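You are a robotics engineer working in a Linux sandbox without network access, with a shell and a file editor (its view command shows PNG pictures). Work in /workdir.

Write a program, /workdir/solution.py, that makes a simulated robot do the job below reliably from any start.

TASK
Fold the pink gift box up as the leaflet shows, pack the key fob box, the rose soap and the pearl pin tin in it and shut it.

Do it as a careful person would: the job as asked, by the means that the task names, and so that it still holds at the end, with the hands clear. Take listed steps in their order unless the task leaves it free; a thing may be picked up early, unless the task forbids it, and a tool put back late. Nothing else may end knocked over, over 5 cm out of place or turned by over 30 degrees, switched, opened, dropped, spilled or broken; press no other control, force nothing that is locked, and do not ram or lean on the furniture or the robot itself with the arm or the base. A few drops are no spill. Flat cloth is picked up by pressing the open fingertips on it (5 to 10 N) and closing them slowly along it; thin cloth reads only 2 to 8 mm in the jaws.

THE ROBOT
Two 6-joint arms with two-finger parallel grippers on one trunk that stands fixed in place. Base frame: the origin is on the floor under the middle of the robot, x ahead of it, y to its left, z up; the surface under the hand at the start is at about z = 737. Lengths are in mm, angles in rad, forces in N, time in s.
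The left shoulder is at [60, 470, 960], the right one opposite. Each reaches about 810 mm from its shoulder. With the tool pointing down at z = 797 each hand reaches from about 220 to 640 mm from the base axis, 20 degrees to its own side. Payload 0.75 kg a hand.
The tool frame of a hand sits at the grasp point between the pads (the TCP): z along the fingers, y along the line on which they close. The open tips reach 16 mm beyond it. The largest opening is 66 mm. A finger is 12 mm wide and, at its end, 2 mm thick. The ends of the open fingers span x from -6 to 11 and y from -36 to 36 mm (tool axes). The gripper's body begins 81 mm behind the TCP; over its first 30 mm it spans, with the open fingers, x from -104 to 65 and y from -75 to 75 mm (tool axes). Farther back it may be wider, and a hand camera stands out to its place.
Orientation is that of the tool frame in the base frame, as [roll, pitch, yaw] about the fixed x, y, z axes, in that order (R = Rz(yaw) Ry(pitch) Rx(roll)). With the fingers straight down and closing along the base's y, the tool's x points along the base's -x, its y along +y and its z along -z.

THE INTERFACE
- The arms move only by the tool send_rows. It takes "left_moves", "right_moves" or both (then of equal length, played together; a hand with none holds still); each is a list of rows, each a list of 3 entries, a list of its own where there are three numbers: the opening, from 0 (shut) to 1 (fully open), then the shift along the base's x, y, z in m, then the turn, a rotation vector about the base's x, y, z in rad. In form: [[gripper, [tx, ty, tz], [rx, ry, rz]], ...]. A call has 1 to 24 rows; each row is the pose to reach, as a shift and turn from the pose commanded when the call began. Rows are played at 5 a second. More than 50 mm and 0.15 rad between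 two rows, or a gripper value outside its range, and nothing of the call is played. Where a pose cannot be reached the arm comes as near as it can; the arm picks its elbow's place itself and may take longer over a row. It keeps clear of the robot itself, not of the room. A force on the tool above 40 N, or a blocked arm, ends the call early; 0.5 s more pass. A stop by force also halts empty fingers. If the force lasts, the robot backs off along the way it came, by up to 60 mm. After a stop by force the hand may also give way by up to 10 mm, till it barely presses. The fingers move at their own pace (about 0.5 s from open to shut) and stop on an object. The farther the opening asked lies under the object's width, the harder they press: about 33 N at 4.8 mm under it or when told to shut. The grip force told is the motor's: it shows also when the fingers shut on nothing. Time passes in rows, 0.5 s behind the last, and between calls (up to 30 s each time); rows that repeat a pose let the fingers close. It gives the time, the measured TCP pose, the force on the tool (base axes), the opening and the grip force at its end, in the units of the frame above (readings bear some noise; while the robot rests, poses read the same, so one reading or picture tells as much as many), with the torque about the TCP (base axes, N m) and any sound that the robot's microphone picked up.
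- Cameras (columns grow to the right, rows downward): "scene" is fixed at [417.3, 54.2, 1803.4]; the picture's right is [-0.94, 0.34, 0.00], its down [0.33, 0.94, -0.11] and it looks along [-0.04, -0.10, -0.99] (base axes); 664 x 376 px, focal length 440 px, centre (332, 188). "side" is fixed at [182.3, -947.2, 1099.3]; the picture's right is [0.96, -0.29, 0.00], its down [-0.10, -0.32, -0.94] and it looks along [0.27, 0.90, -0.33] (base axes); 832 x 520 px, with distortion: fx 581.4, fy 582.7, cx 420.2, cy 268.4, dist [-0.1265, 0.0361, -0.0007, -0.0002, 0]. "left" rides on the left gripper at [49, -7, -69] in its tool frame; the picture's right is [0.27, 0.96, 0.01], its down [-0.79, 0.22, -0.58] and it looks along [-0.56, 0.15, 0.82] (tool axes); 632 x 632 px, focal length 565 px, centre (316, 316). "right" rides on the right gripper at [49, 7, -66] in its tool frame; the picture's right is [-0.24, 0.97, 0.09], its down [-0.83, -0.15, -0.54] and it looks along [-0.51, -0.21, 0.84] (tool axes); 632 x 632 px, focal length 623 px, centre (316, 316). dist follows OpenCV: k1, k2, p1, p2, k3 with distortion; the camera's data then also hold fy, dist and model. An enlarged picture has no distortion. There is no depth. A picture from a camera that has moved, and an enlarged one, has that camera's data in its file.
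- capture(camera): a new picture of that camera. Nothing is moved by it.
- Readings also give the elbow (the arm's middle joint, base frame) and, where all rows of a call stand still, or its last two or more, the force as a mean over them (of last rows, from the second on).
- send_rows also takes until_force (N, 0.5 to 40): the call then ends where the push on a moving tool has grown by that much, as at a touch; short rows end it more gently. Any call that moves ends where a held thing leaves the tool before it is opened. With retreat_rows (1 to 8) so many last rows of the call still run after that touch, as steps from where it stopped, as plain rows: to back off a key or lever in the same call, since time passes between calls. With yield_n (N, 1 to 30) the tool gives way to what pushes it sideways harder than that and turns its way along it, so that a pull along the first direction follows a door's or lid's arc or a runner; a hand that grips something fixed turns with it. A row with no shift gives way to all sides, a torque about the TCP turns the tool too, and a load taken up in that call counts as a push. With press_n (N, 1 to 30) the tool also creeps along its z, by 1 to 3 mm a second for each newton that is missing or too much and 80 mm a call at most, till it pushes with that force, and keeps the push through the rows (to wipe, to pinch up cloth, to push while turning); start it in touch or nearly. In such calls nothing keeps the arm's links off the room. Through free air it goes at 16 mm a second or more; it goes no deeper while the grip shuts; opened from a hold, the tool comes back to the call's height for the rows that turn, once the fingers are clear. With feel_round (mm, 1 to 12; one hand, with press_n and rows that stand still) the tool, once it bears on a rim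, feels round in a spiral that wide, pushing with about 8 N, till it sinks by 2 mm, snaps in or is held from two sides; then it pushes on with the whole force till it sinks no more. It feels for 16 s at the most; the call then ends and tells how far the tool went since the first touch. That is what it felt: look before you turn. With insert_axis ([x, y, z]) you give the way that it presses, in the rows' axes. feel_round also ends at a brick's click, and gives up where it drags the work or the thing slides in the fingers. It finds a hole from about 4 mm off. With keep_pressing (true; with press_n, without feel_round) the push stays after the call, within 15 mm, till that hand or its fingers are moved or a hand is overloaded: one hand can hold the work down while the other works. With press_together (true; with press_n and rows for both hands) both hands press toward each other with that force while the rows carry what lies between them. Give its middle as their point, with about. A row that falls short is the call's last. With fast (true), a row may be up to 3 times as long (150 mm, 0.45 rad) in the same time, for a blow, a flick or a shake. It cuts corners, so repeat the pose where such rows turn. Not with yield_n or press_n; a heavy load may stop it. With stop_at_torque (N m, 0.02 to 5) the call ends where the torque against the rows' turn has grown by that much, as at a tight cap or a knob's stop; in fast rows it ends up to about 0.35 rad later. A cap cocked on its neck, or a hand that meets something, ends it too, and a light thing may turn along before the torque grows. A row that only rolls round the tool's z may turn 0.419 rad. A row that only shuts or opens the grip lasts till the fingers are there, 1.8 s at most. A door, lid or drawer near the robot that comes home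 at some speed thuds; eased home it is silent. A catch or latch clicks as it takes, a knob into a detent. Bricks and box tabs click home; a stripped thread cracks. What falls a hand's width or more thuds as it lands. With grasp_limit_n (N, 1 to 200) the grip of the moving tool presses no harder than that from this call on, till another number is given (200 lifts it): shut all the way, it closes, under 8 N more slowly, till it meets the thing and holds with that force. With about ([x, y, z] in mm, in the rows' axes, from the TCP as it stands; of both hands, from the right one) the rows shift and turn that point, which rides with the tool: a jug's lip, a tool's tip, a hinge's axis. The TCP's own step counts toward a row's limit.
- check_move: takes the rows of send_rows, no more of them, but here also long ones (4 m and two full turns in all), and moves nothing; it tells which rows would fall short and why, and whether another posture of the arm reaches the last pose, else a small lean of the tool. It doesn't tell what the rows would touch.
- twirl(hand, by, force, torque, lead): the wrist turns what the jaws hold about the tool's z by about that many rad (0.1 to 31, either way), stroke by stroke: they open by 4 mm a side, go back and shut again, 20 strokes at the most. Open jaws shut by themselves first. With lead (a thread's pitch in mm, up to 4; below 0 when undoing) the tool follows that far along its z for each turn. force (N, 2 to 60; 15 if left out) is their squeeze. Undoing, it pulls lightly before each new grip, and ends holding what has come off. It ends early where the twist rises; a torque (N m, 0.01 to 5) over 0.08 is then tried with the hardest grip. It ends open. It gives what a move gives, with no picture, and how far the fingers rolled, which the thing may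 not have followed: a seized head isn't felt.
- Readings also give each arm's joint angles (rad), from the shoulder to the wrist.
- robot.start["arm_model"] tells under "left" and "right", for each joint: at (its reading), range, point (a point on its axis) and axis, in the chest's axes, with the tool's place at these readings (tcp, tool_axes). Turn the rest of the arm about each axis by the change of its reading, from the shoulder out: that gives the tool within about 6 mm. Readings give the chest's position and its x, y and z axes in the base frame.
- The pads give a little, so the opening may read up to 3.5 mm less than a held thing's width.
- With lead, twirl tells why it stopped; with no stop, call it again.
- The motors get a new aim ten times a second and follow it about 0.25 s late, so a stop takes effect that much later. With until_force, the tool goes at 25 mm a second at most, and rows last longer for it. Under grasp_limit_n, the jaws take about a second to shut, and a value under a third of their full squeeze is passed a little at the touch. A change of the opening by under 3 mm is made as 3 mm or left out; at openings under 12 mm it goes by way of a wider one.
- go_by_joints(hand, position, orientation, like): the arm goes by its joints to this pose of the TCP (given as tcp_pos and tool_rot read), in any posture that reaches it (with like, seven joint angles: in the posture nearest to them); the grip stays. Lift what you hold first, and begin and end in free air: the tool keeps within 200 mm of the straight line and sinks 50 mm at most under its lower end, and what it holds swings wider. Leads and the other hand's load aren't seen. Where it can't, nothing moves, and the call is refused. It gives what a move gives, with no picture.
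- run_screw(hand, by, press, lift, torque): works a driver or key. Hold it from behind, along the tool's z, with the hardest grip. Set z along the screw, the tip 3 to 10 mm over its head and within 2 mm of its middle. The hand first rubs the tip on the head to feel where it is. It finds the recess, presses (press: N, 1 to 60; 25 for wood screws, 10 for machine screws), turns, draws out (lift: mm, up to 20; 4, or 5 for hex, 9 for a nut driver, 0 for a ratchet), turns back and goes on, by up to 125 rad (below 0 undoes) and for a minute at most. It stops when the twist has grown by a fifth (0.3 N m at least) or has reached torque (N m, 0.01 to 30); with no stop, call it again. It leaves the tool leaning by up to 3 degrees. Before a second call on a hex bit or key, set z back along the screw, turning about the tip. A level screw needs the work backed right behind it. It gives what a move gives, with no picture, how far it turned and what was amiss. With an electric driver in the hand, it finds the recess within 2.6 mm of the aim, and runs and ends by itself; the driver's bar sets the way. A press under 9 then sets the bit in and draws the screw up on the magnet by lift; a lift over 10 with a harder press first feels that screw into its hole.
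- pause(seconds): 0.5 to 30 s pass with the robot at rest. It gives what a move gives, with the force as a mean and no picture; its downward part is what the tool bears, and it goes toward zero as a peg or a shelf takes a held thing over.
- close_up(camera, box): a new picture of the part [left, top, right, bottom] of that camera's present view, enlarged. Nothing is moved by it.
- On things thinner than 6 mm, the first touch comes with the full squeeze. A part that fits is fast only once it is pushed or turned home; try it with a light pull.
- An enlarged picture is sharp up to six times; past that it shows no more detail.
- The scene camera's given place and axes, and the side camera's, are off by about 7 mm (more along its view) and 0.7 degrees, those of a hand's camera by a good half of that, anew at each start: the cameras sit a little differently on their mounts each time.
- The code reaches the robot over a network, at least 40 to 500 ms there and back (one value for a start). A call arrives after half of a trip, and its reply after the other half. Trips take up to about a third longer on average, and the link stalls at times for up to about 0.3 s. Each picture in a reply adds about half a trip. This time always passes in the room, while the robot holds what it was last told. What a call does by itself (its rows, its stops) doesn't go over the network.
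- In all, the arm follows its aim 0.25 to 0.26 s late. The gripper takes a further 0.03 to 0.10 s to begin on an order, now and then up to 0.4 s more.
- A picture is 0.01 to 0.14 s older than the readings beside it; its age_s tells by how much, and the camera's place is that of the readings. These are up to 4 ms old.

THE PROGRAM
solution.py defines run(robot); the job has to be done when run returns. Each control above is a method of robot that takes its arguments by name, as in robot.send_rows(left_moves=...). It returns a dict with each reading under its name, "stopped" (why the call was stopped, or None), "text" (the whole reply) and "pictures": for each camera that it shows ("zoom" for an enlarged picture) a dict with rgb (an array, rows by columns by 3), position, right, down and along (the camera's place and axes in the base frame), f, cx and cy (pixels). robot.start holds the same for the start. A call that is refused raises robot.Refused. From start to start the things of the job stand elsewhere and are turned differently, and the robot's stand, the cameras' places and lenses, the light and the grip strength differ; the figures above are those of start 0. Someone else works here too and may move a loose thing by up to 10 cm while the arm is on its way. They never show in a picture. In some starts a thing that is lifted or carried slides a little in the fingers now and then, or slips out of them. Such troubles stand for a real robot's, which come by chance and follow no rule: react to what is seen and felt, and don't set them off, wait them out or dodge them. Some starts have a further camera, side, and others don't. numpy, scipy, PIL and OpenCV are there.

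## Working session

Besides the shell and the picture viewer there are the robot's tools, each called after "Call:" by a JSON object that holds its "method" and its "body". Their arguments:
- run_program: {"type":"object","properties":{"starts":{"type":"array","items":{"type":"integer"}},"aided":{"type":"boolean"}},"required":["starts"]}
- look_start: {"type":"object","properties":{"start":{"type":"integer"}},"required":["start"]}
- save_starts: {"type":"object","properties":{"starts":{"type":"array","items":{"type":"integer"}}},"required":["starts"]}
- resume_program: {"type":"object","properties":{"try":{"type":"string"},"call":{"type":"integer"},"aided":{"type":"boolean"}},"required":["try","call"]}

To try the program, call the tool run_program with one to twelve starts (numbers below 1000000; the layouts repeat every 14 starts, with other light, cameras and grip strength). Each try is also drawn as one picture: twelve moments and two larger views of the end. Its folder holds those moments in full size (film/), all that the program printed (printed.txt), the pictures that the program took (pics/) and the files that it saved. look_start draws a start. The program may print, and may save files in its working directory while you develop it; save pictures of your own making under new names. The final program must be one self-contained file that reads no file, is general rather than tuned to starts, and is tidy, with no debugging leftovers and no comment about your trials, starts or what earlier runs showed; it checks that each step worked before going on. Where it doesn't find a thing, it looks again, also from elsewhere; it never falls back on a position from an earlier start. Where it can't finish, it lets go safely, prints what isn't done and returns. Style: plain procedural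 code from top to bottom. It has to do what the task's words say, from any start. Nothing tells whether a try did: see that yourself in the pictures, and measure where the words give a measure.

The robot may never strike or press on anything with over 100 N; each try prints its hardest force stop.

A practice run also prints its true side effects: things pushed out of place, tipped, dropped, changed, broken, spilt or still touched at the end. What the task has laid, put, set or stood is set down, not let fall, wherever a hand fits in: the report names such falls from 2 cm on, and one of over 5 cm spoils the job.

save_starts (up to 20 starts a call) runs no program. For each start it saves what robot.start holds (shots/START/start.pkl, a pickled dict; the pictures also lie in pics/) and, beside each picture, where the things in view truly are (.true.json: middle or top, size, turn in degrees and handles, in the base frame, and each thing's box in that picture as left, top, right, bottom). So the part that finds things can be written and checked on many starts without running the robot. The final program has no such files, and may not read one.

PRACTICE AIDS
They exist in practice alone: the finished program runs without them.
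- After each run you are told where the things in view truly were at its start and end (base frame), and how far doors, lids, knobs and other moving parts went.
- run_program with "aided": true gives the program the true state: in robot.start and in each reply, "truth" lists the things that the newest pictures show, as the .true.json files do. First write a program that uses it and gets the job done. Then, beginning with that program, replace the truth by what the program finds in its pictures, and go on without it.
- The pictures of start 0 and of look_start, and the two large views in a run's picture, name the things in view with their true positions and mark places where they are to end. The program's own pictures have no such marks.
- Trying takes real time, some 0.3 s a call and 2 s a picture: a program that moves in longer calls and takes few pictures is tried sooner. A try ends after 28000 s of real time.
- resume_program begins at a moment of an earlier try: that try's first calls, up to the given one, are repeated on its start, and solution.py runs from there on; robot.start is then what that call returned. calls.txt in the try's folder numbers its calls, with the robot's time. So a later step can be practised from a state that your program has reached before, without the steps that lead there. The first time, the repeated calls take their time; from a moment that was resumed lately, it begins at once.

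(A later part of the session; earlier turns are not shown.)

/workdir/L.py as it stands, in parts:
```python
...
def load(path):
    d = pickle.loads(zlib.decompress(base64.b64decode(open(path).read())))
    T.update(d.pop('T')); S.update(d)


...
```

```bash
cd /workdir; ls; cat mk.sh; cat src/a_head.py src/b_arm.py
```

```text
L.py
__pycache__
a1.py
a2.py
a3.py
exp
geo.py
mk.sh
pics
runs
sheet.py
shots
solution.py
src
start0
tab.py
util.py
v
#!/bin/bash
# usage: mk.sh exp/file.py [state file]
cat src/[a-y]_*.py src/z_dev.py > L.py
cp L.py solution.py
if [ -n "$2" ]; then echo "STATE = '$(cat $2)'" >> solution.py; fi
cat $1 >> solution.py
python3 -m py_compile solution.py
"""Fold the pink mailer box, pack the three gifts and shut it."""
import cv2
import numpy as np
from scipy.optimize import least_squares
from scipy.spatial.transform import Rotation

HANDS = ('left', 'right')
OTHER = {'left': 'right', 'right': 'left'}
X, Y, Z = np.eye(3)

# What the program knows at the moment: readings, commands, calibration, box.
S = {}


# ---------------------------------------------------------------- geometry

def unit(v):
    return np.asarray(v, float) / np.linalg.norm(v)


def rot(v):
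    return cv2.Rodrigues(np.asarray(v, float))[0]


def rvec(R):
    return Rotation.from_matrix(R).as_rotvec()


def turn(axis, degrees):
    return rot(np.radians(degrees) * np.asarray(axis, float))


def cross(a, b):
    return np.array([a[1] * b[2] - a[2] * b[1], a[2] * b[0] - a[0] * b[2], a[0] * b[1] - a[1] * b[0]])


def frame(z, x):
    """Tool axes with the fingers along z and the tool's x as near to x as can be."""
    z = unit(z)
    x = unit(x - z * (z @ x))
    return np.column_stack([x, cross(z, x), z])


# ---------------------------------------------------------------- the arms

MIRROR = {'left': -1.0, 'right': 1.0}
SHOULDER = {'left': np.array([60.0, 470.0, 960.0]), 'right': np.array([60.0, -470.0, 960.0])}
UPPER, BEND, FORE, WRIST = 305.85, 0.1960, 300.0, 199.8
FLANGE = np.array([[0.0, 0.0, 1.0], [0.0, 1.0, 0.0], [-1.0, 0.0, 0.0]])
TIP = np.array([3.0, 0.0, 15.0])  # middle of the fingers' ends, in tool axes
OPENING = 66.0
# How far friction lets each joint trail its command, and how far it sags per N m.
SLACK = np.radians([0.13, 0.72, 0.38, 0.14, 0.18, 0.15])
SAG = np.radians([0.0, 0.125, 0.14, 0.6, 0.28, 2.0])
STIFFNESS = np.array([100.0, 265.0, 227.0, 78.0, 37.0, 10.4])  # N m per rad


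def fk(h, q):
    """TCP and tool axes for six joint angles."""
    R = rot(MIRROR[h] * q[0] * Z)
    p = SHOULDER[h] + R @ rot((q[1] + BEND) * Y)[:, 2] * UPPER
    R = R @ rot((q[1] + q[2] - np.pi / 2) * Y)
    p = p + R[:, 0] * FORE
    R = R @ rot(MIRROR[h] * q[3] * X) @ rot(q[4] * Y) @ rot(MIRROR[h] * q[5] * X)
    return p + R[:, 0] * WRIST, R @ FLANGE


def ik(h, p, R):
    """Joint angles, elbow up, for a pose of the TCP."""
    m = MIRROR[h]
    w = p - WRIST * R[:, 2] - SHOULDER[h]
    d = np.clip(np.linalg.norm(w), 50, UPPER + FORE - 0.01)
    yaw = np.arctan2(w[1], w[0])
    lean = np.arctan2(np.hypot(w[0], w[1]), w[2]) - np.arccos((UPPER**2 + d**2 - FORE**2) / (2 * UPPER * d)) - BEND
    elbow = np.pi - np.arccos((UPPER**2 + FORE**2 - d**2) / (2 * UPPER * FORE)) + BEND
    M = (rot(yaw * Z) @ rot((lean + elbow - np.pi / 2) * Y)).T @ R @ FLANGE.T
    return np.array([m * yaw, lean, elbow, m * np.arctan2(M[1, 0], -M[2, 0]),
                     np.arccos(np.clip(M[0, 0], -1, 1)), m * np.arctan2(M[0, 1], M[0, 2])])


def sag(h, q):
    """How far the arm's weight turns each joint past its command."""
    def energy(q):
        p, R = fk(h, q)
        return 9.81e-3 * (1.35 * p[2] - 193.4 * R[2, 2] - 9 * R[2, 0] + 260 * np.cos(q[1] + BEND))
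    here = energy(q)
    return SAG * np.array([0.0] + [(here - energy(q + 1e-4 * e)) / 1e-4 for e in np.eye(6)[1:]])


def read_pose(h, reply=None):
    reply = reply or S['reply']
    return np.array(reply[h + '_tcp_pos'], float), Rotation.from_euler('xyz', reply[h + '_tool_rot']).as_matrix()


def tip_pose(h, q):
    """True place of the fingertips, and the tool's axes, at these joint readings."""
    p, R = fk(h, q + S['offset'][h])
    return p + R @ TIP, R


def tip_joints(h, tip, R, force=None):
    """Joint readings for a fingertip pose; with a force, the aim that makes the tips press so there."""
    q = ik(h, tip - R @ TIP, R) - S['offset'][h]
    if force is None or not np.any(force):
        return q
    here = tip_pose(h, q)[0]
    levers = np.array([tip_pose(h, q + 1e-4 * e)[0] - here for e in np.eye(6)]) * 10
    return q + levers @ force / STIFFNESS


def tip_now(h):
    return tip_pose(h, ik(h, *read_pose(h)))[0]


def aim(h):
    """The fingertip pose that the hand was last sent to."""
    return S['goal'][h][:2]


def take_over(h):
    """Make the hand's present pose the one that further moves begin from."""
    q = ik(h, *read_pose(h))
    S['aim'][h], S['drag'][h], S['bias'][h] = q, np.zeros(6), np.zeros(6)
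    S['command'][h] = fk(h, q - 0.5 * sag(h, q))
    S['goal'][h] = tip_pose(h, q) + (np.zeros(3),)


def begin(robot):
    S.clear()
    S.update(robot=robot, reply=robot.start, aim={}, goal={}, drag={}, bias={}, command={}, mount={}, fingers={},
             offset={h: np.zeros(6) for h in HANDS}, grip={h: 1.0 for h in HANDS})
    for h in HANDS:
        take_over(h)


def commands(h, path):
    """Poses to command so that the soft joints follow the path of (joints, grip)."""
    out = []
    for q, grip in path:
        S['drag'][h] = np.clip(S['drag'][h] + (q - S['aim'][h]) / 6e-4, -1, 1)
        S['aim'][h], S['grip'][h] = q, grip
        out.append(fk(h, q - sag(h, q) + SLACK * S['drag'][h] - S['bias'][h]) + (grip,))
    return out


def split_long_rows(poses):
    """Put rows in between wherever a step is longer than the robot takes."""
    last = dict(S['command'])
    out = {h: [] for h in poses}
    for row in zip(*poses.values()):
        steps = [(p - last[h][0], rvec(R @ last[h][1].T)) for h, (p, R, _) in zip(poses, row)]
        n = 1 + int(max(max(np.linalg.norm(d) / 48, np.linalg.norm(w) / 0.145) for d, w in steps))
        for h, (p, R, grip), (d, w) in zip(poses, row, steps):
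            out[h] += [(last[h][0] + d * k / n, rot(w * k / n) @ last[h][1], grip) for k in range(1, n + 1)]
            last[h] = p, R
    return out


def drive(paths, free, rest=1, **options):
    """Play paths of (joints, grip). Hands named in free end in the air: their miss is learnt."""
    n = max(len(path) for path in paths.values()) + rest
    poses = split_long_rows({h: commands(h, (path + path[-1:] * n)[:n]) for h, path in paths.items()})
    for i in range(0, len(next(iter(poses.values()))), 20):
        for h in poses:
            p0, R0 = S['command'][h]
            part = poses[h][i:i + 20]
            options[h + '_moves'] = [[float(g), ((p - p0) / 1000).tolist(), rvec(R @ R0.T).tolist()] for p, R, g in part]
            S['command'][h] = part[-1][:2]
        S['reply'] = S['robot'].send_rows(**options)
        if S['reply']['stopped'] or 'short by' in S['reply']['text']:
            for h in poses:
                take_over(h)
            raise RuntimeError('a move was stopped: %s' % (S['reply']['stopped'] or 'out of reach'))
    for h in free:
        S['bias'][h] = S['bias'][h] + 0.8 * (ik(h, *read_pose(h)) - S['aim'][h])


def to(tip=None, axes=None, grip=None, force=(0, 0, 0)):
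    """A way point; what is left out stays as it is, but for the force."""
    return tip, axes, grip, np.array(force, float)


def line(h, points, speed):
    """Path of (joints, grip) along straight lines through way points, or through places of the tips."""
    (p0, R0, f0), grip = S['goal'][h], S['grip'][h]
    path = []
    for point in points:
        p, R, g, f = point if isinstance(point, tuple) else to(point)
        p, R, grip = p0 if p is None else p, R0 if R is None else R, grip if g is None else g
        w = rvec(R @ R0.T)
        n = 1 + int(max(np.linalg.norm(p - p0) * 5 / speed, np.linalg.norm(w) / 0.13, np.linalg.norm(f - f0) / 6))
        for t in np.arange(1, n + 1) / n:
            path.append((tip_joints(h, p0 + (p - p0) * t, rot(w * t) @ R0, f0 + (f - f0) * t), grip))
        p0, R0, f0 = S['goal'][h] = p, R, f
    return path


def move(h, *points, speed=160):
    """Move a hand through the air."""
    drive({h: line(h, points, speed)}, free=[h], rest=2)


def push(h, *points, speed=50, **options):
    """Move a hand that is, or comes, in touch with something."""
    drive({h: line(h, points, speed)}, free=[], **options)


def swing(goals, grip=None):
    """Take hands by their joints to poses (tip, axes) in the free air."""
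    paths = {}
    for h, (tip, R) in goals.items():
        q0, q1 = S['aim'][h], tip_joints(h, tip, R)
        n = 2 + int(max(np.linalg.norm(tip - aim(h)[0]) / 38, np.abs(q1 - q0).max() / 0.12))
        paths[h] = [(q0 + (q1 - q0) * k / n, S['grip'][h] if grip is None else grip) for k in range(1, n + 1)]
        S['goal'][h] = tip, R, np.zeros(3)
    drive(paths, free=list(goals), rest=3)


def heading(h, p):
    """Level direction from a shoulder to a point."""
    return unit((p - SHOULDER[h]) * [1, 1, 0])


def park(*hands):
    """Take hands up and aside, out of the scene camera's view of the work."""
    places = {h: SHOULDER[h] + [230, -150 * MIRROR[h], 90] for h in hands}
    swing({h: (p, frame(-Z, -heading(h, p))) for h, p in places.items()})


def strain(h, tip, R):
    """0 for a pose that the arm takes with ease, over 1 for one that it should not be sent to."""
    q = np.degrees(tip_joints(h, tip, R))
    return max(0, (75 - q[2]) / 40, (q[2] - 150) / 18, (q[1] - 48) / 19, (40 - q[4]) / 24, (q[4] - 105) / 16,
               (abs(q[3]) - 90) / 50, (abs(q[5]) - 145) / 24)
```

```bash
cd /workdir; cat src/c_see.py src/d_cal.py src/z_dev.py; cat exp/e7.py; cat sheet.py
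```

```text
# ---------------------------------------------------------------- pictures

def view_of(reply, name):
    """A reply's picture with its camera; a hand's camera also in the tool's axes."""
    pic = reply['pictures'][name]
    axes = Rotation.from_matrix(np.column_stack([pic['right'], pic['down'], pic['along']])).as_matrix()
    rgb = cv2.GaussianBlur(np.asarray(pic['rgb'], np.float32), (0, 0), 0.9)
    return dict(rgb=rgb, place=np.array(pic['position'], float), axes=axes, f=pic['f'],
                centre=np.array([pic['cx'], pic['cy']]) - 0.5, hidden=np.zeros(rgb.shape[:2], np.float32))


def shifted(view, change):
    """The view from a camera moved by change[:3] (mm) and turned by change[3:] (degrees)."""
    return dict(view, place=view['place'] + change[:3], axes=rot(np.radians(change[3:])) @ view['axes'])


def scene_view(points=None):
    """A picture by the scene camera, enlarged on these points if there are any."""
    if points is None:
        view = view_of(S['robot'].capture(camera='scene'), 'scene')
    else:
        whole = shifted(view_of(S['robot'].start, 'scene'), S['scene']) if 'whole' not in S else shifted(S['whole'], S['scene'])
        size = np.array(whole['rgb'].shape[1::-1])
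        uv = project(whole, np.asarray(points))
        half = np.minimum(size * np.max((np.ptp(uv, axis=0) + 16) / size) / 2, size / 2)
        middle = np.clip((uv.min(0) + uv.max(0)) / 2, half, size - half)
        box = np.r_[middle - half, middle + half].round().astype(int).tolist()
        view = view_of(S['robot'].close_up(camera='scene', box=box), 'zoom')
    return shifted(view, S['scene'])


def hand_view(h):
    """A picture by a hand's camera, placed where the calibration says."""
    view = view_of(S['robot'].capture(camera=h), h)
    p, R = read_pose(h)
    place, axes = S['mount'].setdefault(h, (R.T @ (view['place'] - p), R.T @ view['axes']))
    q = ik(h, p, R)
    p, R = fk(h, q + S['offset'][h])
    return dict(view, place=p + R @ place, axes=R @ axes, joints=q)


def project(view, points):
    d = (points - view['place']) @ view['axes']
    return d[..., :2] / np.maximum(d[..., 2:], 1) * view['f'] + view['centre']


def sample(image, uv, outside=0):
    uv = np.clip(uv, -9e3, 9e3).astype(np.float32)
    return cv2.remap(image, uv[..., 0], uv[..., 1], cv2.INTER_LINEAR, borderValue=outside)


def from_above(view, corner, shape, step, z):
    """The picture laid on the level z: rows run along the base's x, columns along its y."""
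    x, y = np.meshgrid(corner[0] + step * np.arange(shape[0]), corner[1] + step * np.arange(shape[1]), indexing='ij')
    return sample(view['rgb'], project(view, np.dstack([x, y, np.full(x.shape, z)])))


def pinkness(rgb):
    return (rgb[..., 0] - rgb[..., 1]) / (rgb[..., 0] + rgb[..., 1] + 20)


def find_edges(view, points, along, outward, reach):
    """Where the card's pink ends near each point: (found, pixel, pixel normal)."""
    uv = project(view, points)
    n = (project(view, points + along) - uv)[:, ::-1] * [1, -1]
    n /= np.linalg.norm(n, axis=1, keepdims=True) + 1e-9
    n *= np.sign(np.sum(n * (project(view, points + outward) - uv), 1, keepdims=True))
    steps = np.arange(-reach - 5, reach + 6)
    rays = uv[:, None] + steps[None, :, None] * n[:, None]
    rgb, seen = sample(view['rgb'], rays), sample(view['hidden'], rays, 1) < 0.01
    red = rgb[..., 0]
    fall = -np.gradient(red, axis=1) * 2
    edge = np.zeros_like(seen)
    edge[:, 3:-3] = seen[:, :-6] & seen[:, 6:] & (pinkness(rgb)[:, :-6] > 0.03) & (red[:, 6:] < 0.85 * red[:, :-6])
    score = fall * edge * (1 - 0.5 * np.abs(steps) / steps[-1])
    i, j = np.arange(len(uv)), np.clip(score.argmax(1), 1, len(steps) - 2)
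    a, b, c = fall[i, j - 1], fall[i, j], fall[i, j + 1]
    fine = np.clip(0.5 * (a - c) / np.minimum(a - 2 * b + c, -1e-3), -1, 1)
    return score[i, j] > 10, uv + n * (steps[j] + fine)[:, None], n


# ---------------------------------------------------------------- the flat blank, and calibration on it

# Half of the blank's outline and one of its slots: x across, y from the inner wall to the lid's flap.
OUTLINE = [(0, -192.5), (29.3, -192.5), (33, -195.5), (62.5, -195.5), (66, -192.5), (80.7, -192.5), (83.7, -141),
           (83.7, -135.5), (88, -135.5), (88, -84), (90, -84), (90, -138.3), (127.5, -138.3), (137.5, -119),
           (137.5, -79.5), (139.5, -79.5), (139.5, 79.5), (137.5, 79.5), (137.5, 119), (127.5, 138.3), (90, 138.3),
           (90, 79.5), (86.5, 79.5), (86.5, 136), (83, 136), (83, 141.5), (91, 143.5), (100, 149), (109, 159),
           (118, 173), (127, 190.5), (127, 264), (83, 282), (83, 288.5), (77.5, 288.5), (66, 333.5), (0, 333.5)]
SLOT = [(29.5, -78), (29.5, -73), (66, -73), (66, -78), (29.5, -78)]
BLANK = np.array(OUTLINE + [(-x, y) for x, y in OUTLINE[::-1]])
CARD = 3.0


def at(x, y, z=0.0, pose=None):
    """A point given in the box's axes (z from the table up), in the base frame."""
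    pose = S['pose'] if pose is None else pose
    return pose[:3] + np.stack(np.broadcast_arrays(x, y, z), -1) @ turn(Z, pose[3]).T


def way(x, y, z=0.0):
    """A direction given in the box's axes, in the base frame."""
    return turn(Z, S['pose'][3]) @ [x, y, z]


def blank_edges(pose):
    """Points on the upper rim of the flat blank, with the directions along it and outward."""
    rows = []
    for chain in (np.array(OUTLINE), np.array(SLOT)):
        for a, b in zip(chain[:-1], chain[1:]):
            n, d = int(np.linalg.norm(b - a) / 4), unit(b - a)
            rows += [[a + (b - a) * (k + 0.5) / n, d, [d[1], -d[0]]] for k in range(n)]
    rows = np.concatenate([rows, np.array(rows) * [-1, 1]])
    rows = np.dstack([rows, np.zeros(rows.shape[:2])]) @ turn(Z, pose[3]).T
    return rows[:, 0] + pose[:3] + CARD * Z, rows[:, 1], rows[:, 2]


def fit_camera(view, pose, reaches, doubt):
    """The change of a camera that lays the blank's rim on the picture, and how many points then fit."""
    points, along, outward = blank_edges(pose)
    change, fitting = np.zeros(6), 0
    for reach in reaches:
        found, uv, n = find_edges(shifted(view, change), points, along, outward, reach)

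        def misses(c):
            miss = np.sum((project(shifted(view, c), points[found]) - uv[found]) * n[found], 1) * 6 / reach
            return np.r_[np.sign(miss) * np.sqrt(np.log1p(miss**2)), c / doubt]
        result = least_squares(misses, change, max_nfev=25)
        change, fitting = result.x, np.sum(np.abs(result.fun[:-6]) < 1)
    return change, fitting if fitting > 0.85 * found.sum() else 0


def find_blank(table):
    """Pose (x, y, z, yaw in degrees) of the flat blank as the scene camera has it."""
    step, corner = 5, np.array([-100, -750])
    pink = pinkness(from_above(scene_view(), corner, (230, 290), step, table))
    pink = np.clip(pink / 0.06, -0.5, 1).astype(np.float32)
    best = (0, None)
    for yaw in range(0, 360, 3):
        shape = at(*(BLANK - [0, 70]).T, pose=np.array([0, 0, 0, yaw]))[:, 1::-1] / step + 62
        inside = cv2.fillPoly(np.zeros((125, 125), np.float32), [shape.round().astype(np.int32)], 1)
        match = cv2.matchTemplate(pink, 2 * inside - cv2.dilate(inside, np.ones((9, 9))), cv2.TM_CCORR) / inside.sum()
        if match.max() > best[0]:
            middle = corner + (np.array(np.unravel_index(match.argmax(), match.shape)) + 62) * step
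            best = (match.max(), np.r_[at(0, -70, pose=np.r_[middle, table, yaw]), yaw])
    if best[0] < 0.55:
        raise RuntimeError('the flat box is not to be seen')
    pose = best[1]
    view = scene_view(at(*BLANK.T, pose=pose))
    for reach in (14, 8, 4):
        found, uv, n = find_edges(view, *blank_edges(pose), reach)
        flat = (blank_edges(pose)[0][found] - pose[:3]) @ turn(Z, pose[3])

        def misses(p):
            return np.sum((project(view, at(*flat.T, pose=np.insert(p, 2, table))) - uv[found]) * n[found], 1)
        pose = np.insert(least_squares(misses, np.delete(pose, 2), loss='cauchy', f_scale=reach / 4).x, 2, table)
    return pose, view


def calibration_poses(h):
    """Poses, leaning and rolled in various ways, from which a hand's camera looks at the blank."""
    view = view_of(S['robot'].start, h)
    p, R = read_pose(h, S['robot'].start)
    place, look = R.T @ (view['place'] - p), R.T @ view['axes'] @ unit([0, -0.22, 1])
    end = min((-100, 130), key=lambda y: np.linalg.norm(at(0, y) - SHOULDER[h]))
    poses = []
    for ahead, aside, roll in ((0.1, 0, 0), (0.6, 0.4, 50), (0.1, -0.4, 70), (0.7, -0.1, 0), (0.1, 0.4, -50), (0.5, -0.4, -70)):
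        choices = []
        for x in (-60, 0, 60):
            for y in (0.6 * end, end, 1.4 * end):
                out = heading(h, at(x, y))
                R = frame(ahead * out + aside * cross(Z, out) - Z, turn(Z, roll) @ -out)
                tip = at(x, y) - R @ (look * 270 + place - TIP)
                tip[2] = max(tip[2], S['pose'][2] + 110)
                off_blank = max(0, abs((tip - at(0, 0)) @ way(1, 0)) - 60) / 100
                choices.append((strain(h, tip, R) + off_blank + max(0, 330 - tip[0]) / 70 + abs(y - end) / 300, tip, R))
        cost, tip, R = min(choices, key=lambda c: c[0])
        if strain(h, tip, R) < 1 and tip[0] > 260:
            poses.append((tip, R))
    return poses


def finger_corners(h, views):
    """Pixels of the open fingers' foremost corners, with their places in the tool's axes."""
    brightest = np.max([v['rgb'].max(2) for v in views], 0)
    dark = cv2.morphologyEx((brightest < 0.55 * np.median(brightest[:150])).astype(np.uint8), cv2.MORPH_OPEN, np.ones((3, 3)))
    S['fingers'][h] = cv2.dilate(dark, np.ones((11, 11))).astype(np.float32)
    mounted = dict(views[0], place=S['mount'][h][0], axes=S['mount'][h][1])
    pixels = np.argwhere(dark)[:, ::-1]
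    pairs = []
    for side in (-1, 1):
        corner = TIP + [5, side * (OPENING / 2 + 0.4), 0]
        uv = project(mounted, corner)
        onward = sum(unit(uv - project(mounted, corner + d)) for d in ([-1, 0, 0], [0.15, 0.6 * side, -1]))
        near = pixels[np.linalg.norm(pixels - uv, axis=1) < 110]
        if len(near) > 200:
            found = near[np.argsort(near @ onward)[-3:]].mean(0)
            if np.all(np.abs(found - mounted['centre']) < mounted['centre'] - 6):
                pairs.append((corner, found))
    return pairs


def calibrate(pose, scene):
    """Look at the blank with both hands, and find the errors of the joints and of all cameras."""
    sights, corners = {}, {}
    for h in HANDS:
        views = []
        for tip, R in calibration_poses(h):
            swing({h: (tip, R)}, grip=1.0)
            views.append(hand_view(h))
        park(h)
        corners[h], sights[h] = finger_corners(h, views), []
        for view in views:
            view['hidden'] = S['fingers'][h]
            fits = [fit_camera(view, pose, reaches + (18, 10, 6, 4), np.repeat([12, 3], 3)) for reaches in ((100, 70, 50, 30), (60, 30))]
            change, fitting = max(fits, key=lambda f: f[1])
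            if fitting > 60:
                sights[h].append(shifted(view, change))
        if len(sights[h]) < 3:
            raise RuntimeError('the %s hand does not see the flat box well' % h)

    def unpack(v):
        arms = dict(zip(HANDS, v[4:].reshape(2, 12)))
        mounts = {h: (S['mount'][h][0] + a[6:9], rot(np.radians(a[9:])) @ S['mount'][h][1]) for h, a in arms.items()}
        return pose + v[:4], {h: np.radians(a[:6]) for h, a in arms.items()}, mounts

    def misses(v):
        true_pose, offsets, mounts = unpack(v)
        spin = turn(Z, v[3])
        out = [v / np.r_[12, 12, 5, 0.8, np.tile([1.8, 1.2, 1.2, 2.5, 2, 2.5, 5, 5, 5, 0.4, 0.4, 0.4], 2)]]
        for h in HANDS:
            place, axes = mounts[h]
            for view in sights[h]:
                p, R = fk(h, view['joints'] + offsets[h])
                seen = spin @ view['axes'] @ axes.T
                out.append(true_pose[:3] + spin @ (view['place'] - pose[:3]) - seen @ place - p)
                out.append(np.degrees(rvec(seen @ R.T)) / 0.4)
            for corner, uv in corners[h]:
                out.append((project(dict(sights[h][0], place=place, axes=axes), corner) - uv) / 2.5)
        return np.concatenate(out)
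    result = least_squares(misses, np.zeros(28), loss='soft_l1', f_scale=2)
    S['pose'], S['offset'], S['mount'] = unpack(result.x)
    S['debug'] = result.x, result.fun[28:], {h: (len(sights[h]), len(corners[h])) for h in HANDS}  # DEV
    spin = turn(Z, result.x[3])
    moved = np.r_[S['pose'][:3] + spin @ (scene['place'] - pose[:3]) - scene['place'], 0, 0, result.x[3]]
    points = blank_edges(S['pose'])
    found, uv, n = find_edges(shifted(scene, moved), *points, 6)

    def scene_misses(c):
        miss = np.sum((project(shifted(scene, c), points[0][found]) - uv[found]) * n[found], 1)
        return np.r_[miss, c / np.repeat([8, 0.7], 3)]
    S['scene'] = S['scene'] + least_squares(scene_misses, moved, loss='soft_l1').x


# ---------------------------------------------------------------- DEV helpers
import pickle, base64, zlib, re
np.set_printoptions(suppress=True, precision=1, linewidth=170)
T = {}
SHORT = {'left side': 'Ls', 'right side': 'Rs', 'left front ear': 'Lfe', 'right front ear': 'Rfe', 'left back ear': 'Lbe', 'right back ear': 'Rbe',
         'front wall': 'fw', 'wall top': 'top', 'inner wall': 'in', 'back wall': 'bw', 'lid': 'lid', 'left lid wing': 'Lw', 'right lid wing': 'Rw', 'lid flap': 'flap'}


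class Spy:
    def __init__(self, robot, n=0):
        self.r = robot; self.n = n; self.start = robot.start; self.Refused = robot.Refused; self.eat(robot.start)
    def eat(self, r):
        if r.get('truth') is not None:
            T['fresh'] = set()
            for x in r['truth']:
                k = x['name'].replace('pink gift box ', ''); T[k] = x; T['fresh'].add(k)
        for l in r.get('text', '').split('\n'):
            if l and not re.match(r'(time|left_|right_|chest|left joints|right joints)', l) and 'pictures' in r and not r['pictures']: print('   [%d] %s' % (self.n, l[:200]))
    def __getattr__(self, k):
        def f(**kw):
            self.n += 1
            r = getattr(self.r, k)(**kw); self.eat(r); return r
        return f


def true_pose():
    b = T['pink gift box']
    t0, e0 = S['t0'], S['e0']
    sp = turn(Z, e0[3] - t0[3])
    return np.r_[(e0[:3] + sp @ (np.array(b['centre']) - t0[:3]))[:2], e0[2], b['yaw'] + e0[3] - t0[3]]


def local(p):
    return (p - S['pose'][:3]) @ turn(Z, S['pose'][3])


def tr(tag='', *hands):
    s = ''
    if 'pink gift box' in T:
        s = ' '.join('%s%s%d' % (v, '=' if k in T['fresh'] else '~', T[k]['now']) for k, v in SHORT.items() if k in T and abs(T[k]['now']) >= 1)
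        if 't0' in S:
            p = true_pose(); s += ' box%s %.0f t%s' % (local(p[:3])[:2].round(0), (p[3] - S['pose'][3] + 180) % 360 - 180, T['pink gift box']['tilt'])
    for h in hands:
        s += ' | %s %s e%s F%s' % (h[0], local(tip_now(h)), local(tip_now(h)) - local(aim(h)[0]), (np.array(S['reply'][h + '_contact_force']) @ turn(Z, S['pose'][3])).round(0))
    print('[%d]' % S['robot'].n, tag, s)


def save(name):
    d = {k: v for k, v in S.items() if k not in ('robot', 'reply')}
    d['T'] = T; d['n'] = S['robot'].n
    d['reply'] = {k: v for k, v in S['reply'].items() if k != 'pictures'}
    open(name + '.state', 'w').write(base64.b64encode(zlib.compress(pickle.dumps(d))).decode())
    print('SAVED', name, 'call', d['n'])


def restore(robot):
    d = pickle.loads(zlib.decompress(base64.b64decode(STATE)))
    T.update(d.pop('T')); S.update(d); S['robot'] = Spy(robot, d['n'])
    S.setdefault('goal', {h: tip_pose(h, S['aim'][h]) + (np.zeros(3),) for h in HANDS})


def dev_begin(robot):
    robot = Spy(robot)
    begin(robot)
    w = view_of(robot.start, 'scene'); w['rgb'] = np.zeros(w['rgb'].shape, np.uint8); S['whole'] = w
    if 'side' in robot.start['pictures']:
        w = view_of(robot.start, 'side'); w['rgb'] = None; w['hidden'] = None; S['sidecam'] = w
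    return robot


def mark_truth():
    if 'pink gift box' in T:
        b = T['pink gift box']
        S['t0'], S['e0'] = np.r_[b['centre'], b['yaw']], S['pose'].copy()
        print('pose', S['pose'], 'true', S['t0'], b['foot_top_z'])


def side(p=None, r=130):
    p = at(0, 0, 40) if p is None else p
    v = S['sidecam']; uv = project(v, p); w = r * v['f'] / np.linalg.norm(p - v['place'])
    S['robot'].close_up(camera='side', box=[int(max(0, uv[0] - w * 1.6)), int(max(0, uv[1] - w)), int(min(832, uv[0] + w * 1.6)), int(min(520, uv[1] + w))])


def top(p=None, r=130):
    p = at(0, 0, 40) if p is None else p
    scene_view([p + r * d for d in (X, -X, Y, -Y)])


def load(path):
    d = pickle.loads(zlib.decompress(base64.b64decode(open(path).read())))
    T.update(d.pop('T')); S.update(d)


def qs(h, p, R):
    print('   q', h, np.degrees(tip_joints(h, p, R)).round(0), 'strain %.2f' % strain(h, p, R))


def run(robot):
    restore(robot)
    h = 'right'
    for lean, g, F, xe, xh, y in ((30, 1, 12, -139.5, -86.5, 65), (10, 1, 12, -139.5, -86.5, 65), (20, 0, 12, -139.5, -86.5, 65), (30, 1, 5, -127, -82, 240), (50, 1, 5, -127, -82, 240)):
        S['pose'] = true_pose()
        print('VARIANT', lean, g, F, y)
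        R = frame(way(np.tan(np.radians(lean)), 0, -1), way(0, 1))
        o = R[:, 1] * 33 * g * np.sign(R[2, 1])
        p = at(xe - 8, y, 1); qs(h, p + o, R)
        swing({h: (p + o + 60 * Z, R)}, grip=g); move(h, p + o + 12 * Z)
        push(h, p + o)
        push(h, at(xe, y, -.5) + o, to(force=way(F, 0, 0)), speed=25); tr('in', h)
        for z in (2, 4, 8, 14):
            push(h, to(at(xe, y, z) + o, force=way(F, 0, 0)), speed=15)
            if z == 8: hand_view(h)
            tr(z, h)
        move(h, at(xe - 20, y, 30) + o); tr('off', h)
        move(h, at(xe - 20, y, 80) + o); top()
import sys,glob,cv2,numpy as np
# sheet.py RUN [first_call] [cols] [width] [pattern]
run=sorted(glob.glob('runs/'+sys.argv[1]+'*'))[-1]
a=sys.argv[2] if len(sys.argv)>2 else '1'
cols=int(sys.argv[3]) if len(sys.argv)>3 else 3
w=int(sys.argv[4]) if len(sys.argv)>4 else 560
fs=sorted(glob.glob(run+'/pics/*'+(sys.argv[5] if len(sys.argv)>5 else '')+'*.png'),key=lambda f:int(f.split('/')[-1].split('_')[0]))
num=lambda f:int(f.split('/')[-1].split('_')[0])
if ',' in a: fs=[f for f in fs if str(num(f)) in a.split(',')]
elif a.startswith('-'): fs=fs[int(a):]
elif ':' in a: fs=[f for f in fs if int(a.split(':')[0])<=num(f)<=int(a.split(':')[1])]
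else: fs=[f for f in fs if num(f)>=int(a)]
h=int(w*.625);ims=[]
for f in fs:
    im=cv2.imread(f);s=min(w/im.shape[1],h/im.shape[0]);im=cv2.resize(im,None,fx=s,fy=s,interpolation=cv2.INTER_AREA)[:h,:w]
    o=np.zeros((h,w,3),np.uint8);o[:im.shape[0],:im.shape[1]]=im;cv2.putText(o,f.split('/')[-1][:-4],(4,16),0,.55,(0,255,255),2);ims.append(o)
while len(ims)%cols: ims.append(np.zeros((h,w,3),np.uint8))
cv2.imwrite('v/a.png',np.vstack([np.hstack(ims[i:i+cols]) for i in range(0,len(ims),cols)]))
print(run,len(fs))
```

View /workdir/start0/pics/000_side.png

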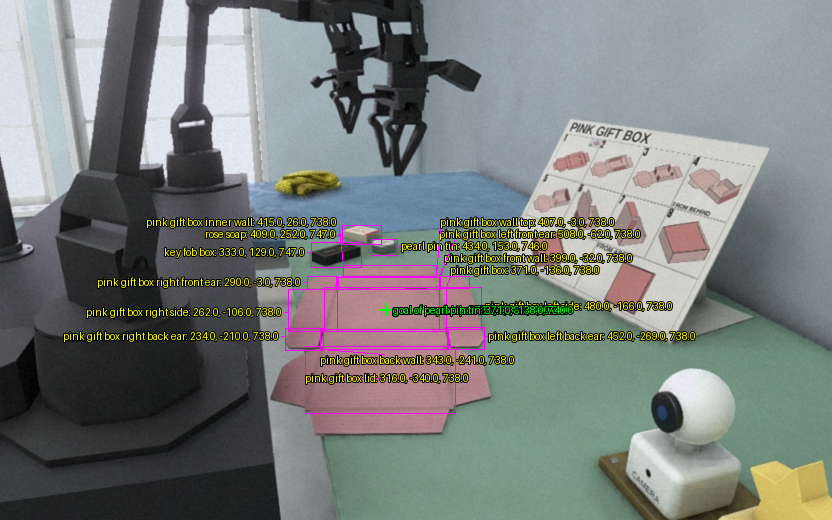

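View /workdir/start0/pics/000_scene.png

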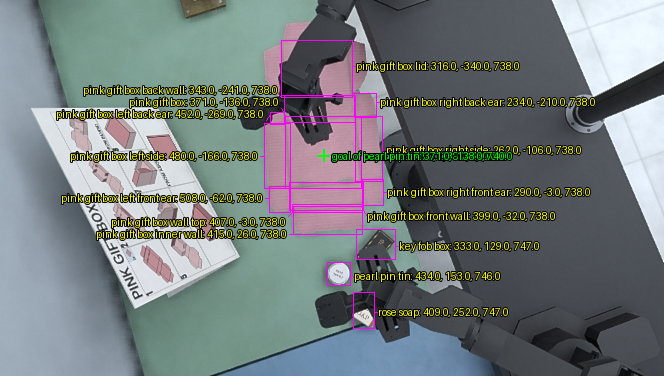

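```bash
cd /workdir; ls v runs; cat runs/010_start0/printed.txt; cat exp/e6.py; python3 -c "
import json
d=json.load(open('shots/0/pics/000_scene.true.json')) if True else 0
print(json.dumps(d)[:6000])"
```

```text
runs:
002_start0
003_start4
004_start0
005_start17
005_start4
006_start6
007_start6
008_start6
009_start0
010_start0

v:
a.png
b.png
scenes.png
VARIANT 30 1 12 65
   q right [ 24.  57.  58.  16.  89. -56.] strain 0.50
[42] in  box[3. 1.] -2 t0 | r [-108.8   69.7   18.8] e[2.1 4.7 2.8] F[-11.   0.   6.]
[43] 2  box[4. 2.] -2 t0 | r [-106.3   72.    19.2] e[4.6 7.  0.7] F[-15.  -3.  -3.]
[44] 4  box[5. 2.] -3 t0 | r [-105.9   72.6   19.4] e[ 5.   7.6 -1.1] F[-18.  -4.  -4.]
[46] 8 Ls=3 box[5. 2.] -3 t0 | r [-105.    74.3   22.3] e[ 6.   9.3 -2.2] F[-14.  -2.  -5.]
[47] 14 Ls=8 box[5. 3.] -3 t0 | r [-103.7   74.9   26.6] e[ 7.3  9.9 -3.9] F[-14.  -1.  -5.]
[48] off  box[5. 3.] -3 t0 | r [-131.3   66.4   44.2] e[-0.4  1.4 -2.3] F[8. 7. 1.]
VARIANT 10 1 12 65
   q right [ 29.  43.  85.   6.  59. -49.] strain 0.00
[54] in  box[3. 2.] -2 t0 | r [-103.4   70.7    7. ] e[3.6 5.7 1.8] F[-15.  -5.   5.]
[55] 2  box[4. 3.] -3 t0 | r [-100.2   74.3    7.4] e[ 6.8  9.3 -0.3] F[-14.  -3.  -4.]
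[56] 4  box[5. 4.] -3 t0 | r [-99.7  75.3   8.1] e[ 7.3 10.3 -1.6] F[-14.  -3.  -5.]
[58] 8 Ls=4 box[5. 4.] -4 t0 | r [-98.9  76.1  11.9] e[ 8.1 11.1 -1.9] F[-14.  -1.  -4.]
[59] 14 Ls=10 box[5. 4.] -4 t0 | r [-98.   76.9  17.1] e[ 9.  11.9 -2.6] F[-10.   1.  -5.]
[60] off  box[5. 4.] -4 t0 | r [-128.5   65.    37.3] e[-1.5  0.   1.5] F[4. 5. 2.]
VARIANT 20 0 12 65
   q right [ 22.  50.  75.  12.  71. -53.] strain 0.08
[66] in  box[3. 2.] -2 t0 | r [-137.1   72.8    0.7] e[2.4 7.8 1.2] F[-14.  -1.   5.]
[67] 2  box[4. 4.] -2 t0 | r [-135.1   75.     0.8] e[ 4.4 10.  -1.2] F[-17.  -3.  -2.]
[68] 4  box[5. 4.] -3 t0 | r [-134.4   75.9    1.4] e[ 5.1 10.9 -2.6] F[-16.  -3.  -4.]
[70] 8 Ls=4 box[5. 4.] -3 t0 | r [-133.5   77.2    4.5] e[ 6.  12.2 -3.5] F[-14.  -2.  -5.]
[71] 14  box[5. 4.] -3 t0 | r [-107.9   62.1    9.1] e[31.6 -2.9 -4.9] F[-5. -6. -4.]
[72] off  box[5. 4.] -3 t0 | r [-158.9   65.4   26.7] e[ 0.6  0.4 -3.3] F[6. 6. 1.]
VARIANT 30 1 5 240
   q right [  4.  32. 112.  14.  63. -72.] strain 0.00
[78] in  box[1. 0.] 0 t0 | r [-99.5 242.1  17.5] e[-1.   2.1  1.5] F[-9. -1.  6.]
[79] 2  box[1. 2.] -1 t0 | r [-95.2 244.3  19.3] e[3.2 4.3 0.8] F[-8. -1. -5.]
[80] 4  box[1. 2.] -1 t0 | r [-94.8 244.5  20.9] e[3.7 4.5 0.4] F[-7. -0. -4.]
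[82] 8  box[1. 2.] -1 t0 | r [-88.7 241.4  23.6] e[ 9.8  1.4 -0.9] F[-5. -3. -5.]
[83] 14  box[1. 2.] -1 t0 | r [-87.9 241.5  30.4] e[10.5  1.5 -0.1] F[-3. -2. -4.]
[84] off  box[1. 2.] -1 t0 | r [-119.2  239.5   45.2] e[-0.8 -0.5 -1.3] F[ 1.  0. -4.]
VARIANT 50 1 5 240
   q right [ -0.  43.  99.  17.  85. -75.] strain 0.00
[90] in  box[2. 1.] -1 t0 | r [-103.4  241.2   27. ] e[2.4 1.2 2.2] F[-5. -0.  5.]
[91] 2  box[2. 1.] -1 t0 | r [-101.8  241.5   28.9] e[4.  1.5 1.6] F[-2.  2. -2.]
[92] 4  box[2. 1.] -1 t0 | r [-101.5  241.6   29.3] e[ 4.3  1.6 -0. ] F[-4.  1. -4.]
[94] 8  box[2. 1.] -2 t0 | r [-98.7 239.4  34.3] e[ 7.1 -0.6  1.1] F[-5. -2. -3.]
[95] 14  box[1. 2.] -1 t0 | r [-98.6 239.   39.9] e[ 7.1 -1.   0.7] F[-5. -3. -4.]
[96] off  box[1. 2.] -1 t0 | r [-125.6  238.9   54.6] e[ 0.2 -1.1 -0.7] F[ 1.  1. -3.]
def run(robot):
    robot = dev_begin(robot)
    S['scene'] = np.zeros(6)
    park(*HANDS)
    S['pose'], view = find_blank(737)
    calibrate(S['pose'], view)
    x, f, n = S.pop('debug'); print(n, np.abs(f).max())
    mark_truth(); save('cal')
    h = 'left'; p = at(30, -55, 3); R = frame(.6 * heading(h, p) - Z, -heading(h, p)); qs(h, p, R)
    swing({h: (p + 100 * Z, R)}, grip=1); move(h, p + 15 * Z); push(h, p + 2 * Z, to(force=-14 * Z)); top(); tr('hold', h)
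    save('hold')
    h = 'right'
    for lean, g, F in ((25, 0, 6), (42, 0, 4), (10, 1, 4), (30, 1, 4), (50, 1, 4)):
        S['pose'] = true_pose()
        print('VARIANT', lean, g)
        R = frame(way(np.tan(np.radians(lean)), 0, -1), way(0, 1))
        o = R[:, 1] * 33 * g * np.sign(R[2, 1])
        p = at(-150, 55, 1); qs(h, p + o, R)
        swing({h: (p + o + 60 * Z, R)}, grip=g); move(h, p + o + 12 * Z)
        push(h, p + o); tr('down', h)
        push(h, at(-140, 55, 0) + o, to(force=way(F, 0, 0)), speed=25); hand_view(h); tr('in', h)
        for a in (7, 14, 21):
            c, s = np.cos(np.radians(a)), np.sin(np.radians(a))
            push(h, to(at(-86.5 - 54 * c, 55, 1.5 + 54 * s) + o, force=way(F, 0, 0)), speed=25)
            if a == 14: hand_view(h)
            tr(a, h)
        move(h, at(-160, 55, 30) + o); tr('off', h)
        move(h, at(-160, 55, 80) + o)
{"time_s": 0.0, "things": [{"name": "pink gift box", "centre": [371.0, -136.0, 738.0], "size": [173.0, 163.0, 3.0], "yaw": 165.0, "tilt": 0, "foot_top_z": [737.0, 740.0], "box": [285, 116, 361, 188]}, {"name": "key fob box", "centre": [333.0, 129.0, 747.0], "size": [88.0, 47.0, 20.0], "yaw": -150.0, "tilt": 0, "foot_top_z": [737.0, 756.0], "box": [356, 229, 395, 259]}, {"name": "pink gift box inside", "top": [371.0, -138.0, 740.0], "size": [146.0, 126.0], "yaw": 165.0}, {"name": "rose soap", "centre": [409.0, 252.0, 747.0], "size": [75.0, 49.0, 20.0], "yaw": 127.0, "tilt": 0, "foot_top_z": [737.0, 757.0], "box": [353, 292, 374, 328]}, {"name": "pearl pin tin", "centre": [434.0, 153.0, 746.0], "size": [52.0, 52.0, 18.0], "yaw": -42.0, "tilt": 0, "foot_top_z": [737.0, 755.0], "box": [327, 262, 350, 285]}, {"name": "pink gift box back wall", "centre": [343.0, -241.0, 738.0], "moves": "turns", "axis":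 [-0.97, 0.26, 0.0], "pivot": [350.0, -215.0, 738.0], "now": -0.0, "shut_open": [90.0, 0.0], "box": [284, 95, 355, 122]}, {"name": "pink gift box left side", "centre": [480.0, -166.0, 738.0], "moves": "turns", "axis": [-0.26, -0.97, 0.0], "pivot": [454.0, -159.0, 738.0], "now": -0.0, "shut_open": [90.0, 0.0], "box": [264, 123, 290, 188]}, {"name": "pink gift box left back ear", "centre": [452.0, -269.0, 738.0], "handles": [[436.0, -289.0, 738.0]], "moves": "turns", "axis": [-0.97, 0.26, 0.0], "pivot": [460.0, -241.0, 738.0], "now": 0.0, "shut_open": [90.0, 0.0], "box": [270, 112, 284, 124]}, {"name": "pink gift box right side", "centre": [262.0, -106.0, 738.0], "moves": "turns", "axis": [0.26, 0.97, 0.0], "pivot": [287.0, -113.0, 738.0], "now": -0.0, "shut_open": [90.0, 0.0], "box": [355, 116, 382, 181]}, {"name": "pink gift box front wall", "centre": [399.0, -32.0, 738.0], "moves": "turns", "axis": [0.97, -0.26, 0.0], "pivot": [392.0, -57.0, 738.0], "now": -0.0, "shut_open": [90.0, 0.0], "box": [289, 182, 363, 210]}, {"name": "pink gift box right back ear", "centre": [234.0, -210.0, 738.0], "handles": [[232.0, -233.0, 738.0]], "moves": "turns", "axis": [-0.97, 0.26, 0.0], "pivot": [241.0, -182.0, 738.0], "now": 0.0, "shut_open": [90.0, 0.0], "box": [354, 93, 376, 117]}, {"name": "pink gift box left front ear", "centre": [508.0, -62.0, 738.0], "handles": [[504.0, -37.0, 738.0]], "moves": "turns", "axis": [0.97, -0.26, 0.0], "pivot": [501.0, -90.0, 738.0], "now": -0.0, "shut_open": [90.0, 0.0], "box": [269, 186, 290, 212]}, {"name": "pink gift box wall top", "centre": [407.0, -3.0, 738.0], "moves": "turns", "axis": [0.97, -0.26, 0.0], "pivot": [406.0, -6.0, 738.0], "now": -0.0, "shut_open": [90.0, 0.0], "box": [292, 204, 362, 212]}, {"name": "pink gift box lid", "centre":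 [316.0, -340.0, 738.0], "moves": "turns", "axis": [-0.97, 0.26, 0.0], "pivot": [336.0, -266.0, 738.0], "now": 0.0, "shut_open": [90.0, 0.0], "box": [281, 40, 352, 97]}, {"name": "pink gift box inner wall", "centre": [415.0, 26.0, 738.0], "handles": [[420.0, 43.0, 738.0]], "moves": "turns", "axis": [0.97, -0.26, 0.0], "pivot": [408.0, 0.0, 738.0], "now": -0.0, "shut_open": [90.0, 0.0], "box": [293, 206, 362, 234]}, {"name": "pink gift box right front ear", "centre": [290.0, -3.0, 738.0], "handles": [[300.0, 18.0, 738.0]], "moves": "turns", "axis": [0.97, -0.26, 0.0], "pivot": [282.0, -31.0, 738.0], "now": -0.0, "shut_open": [90.0, 0.0], "box": [362, 179, 383, 205]}]}
```

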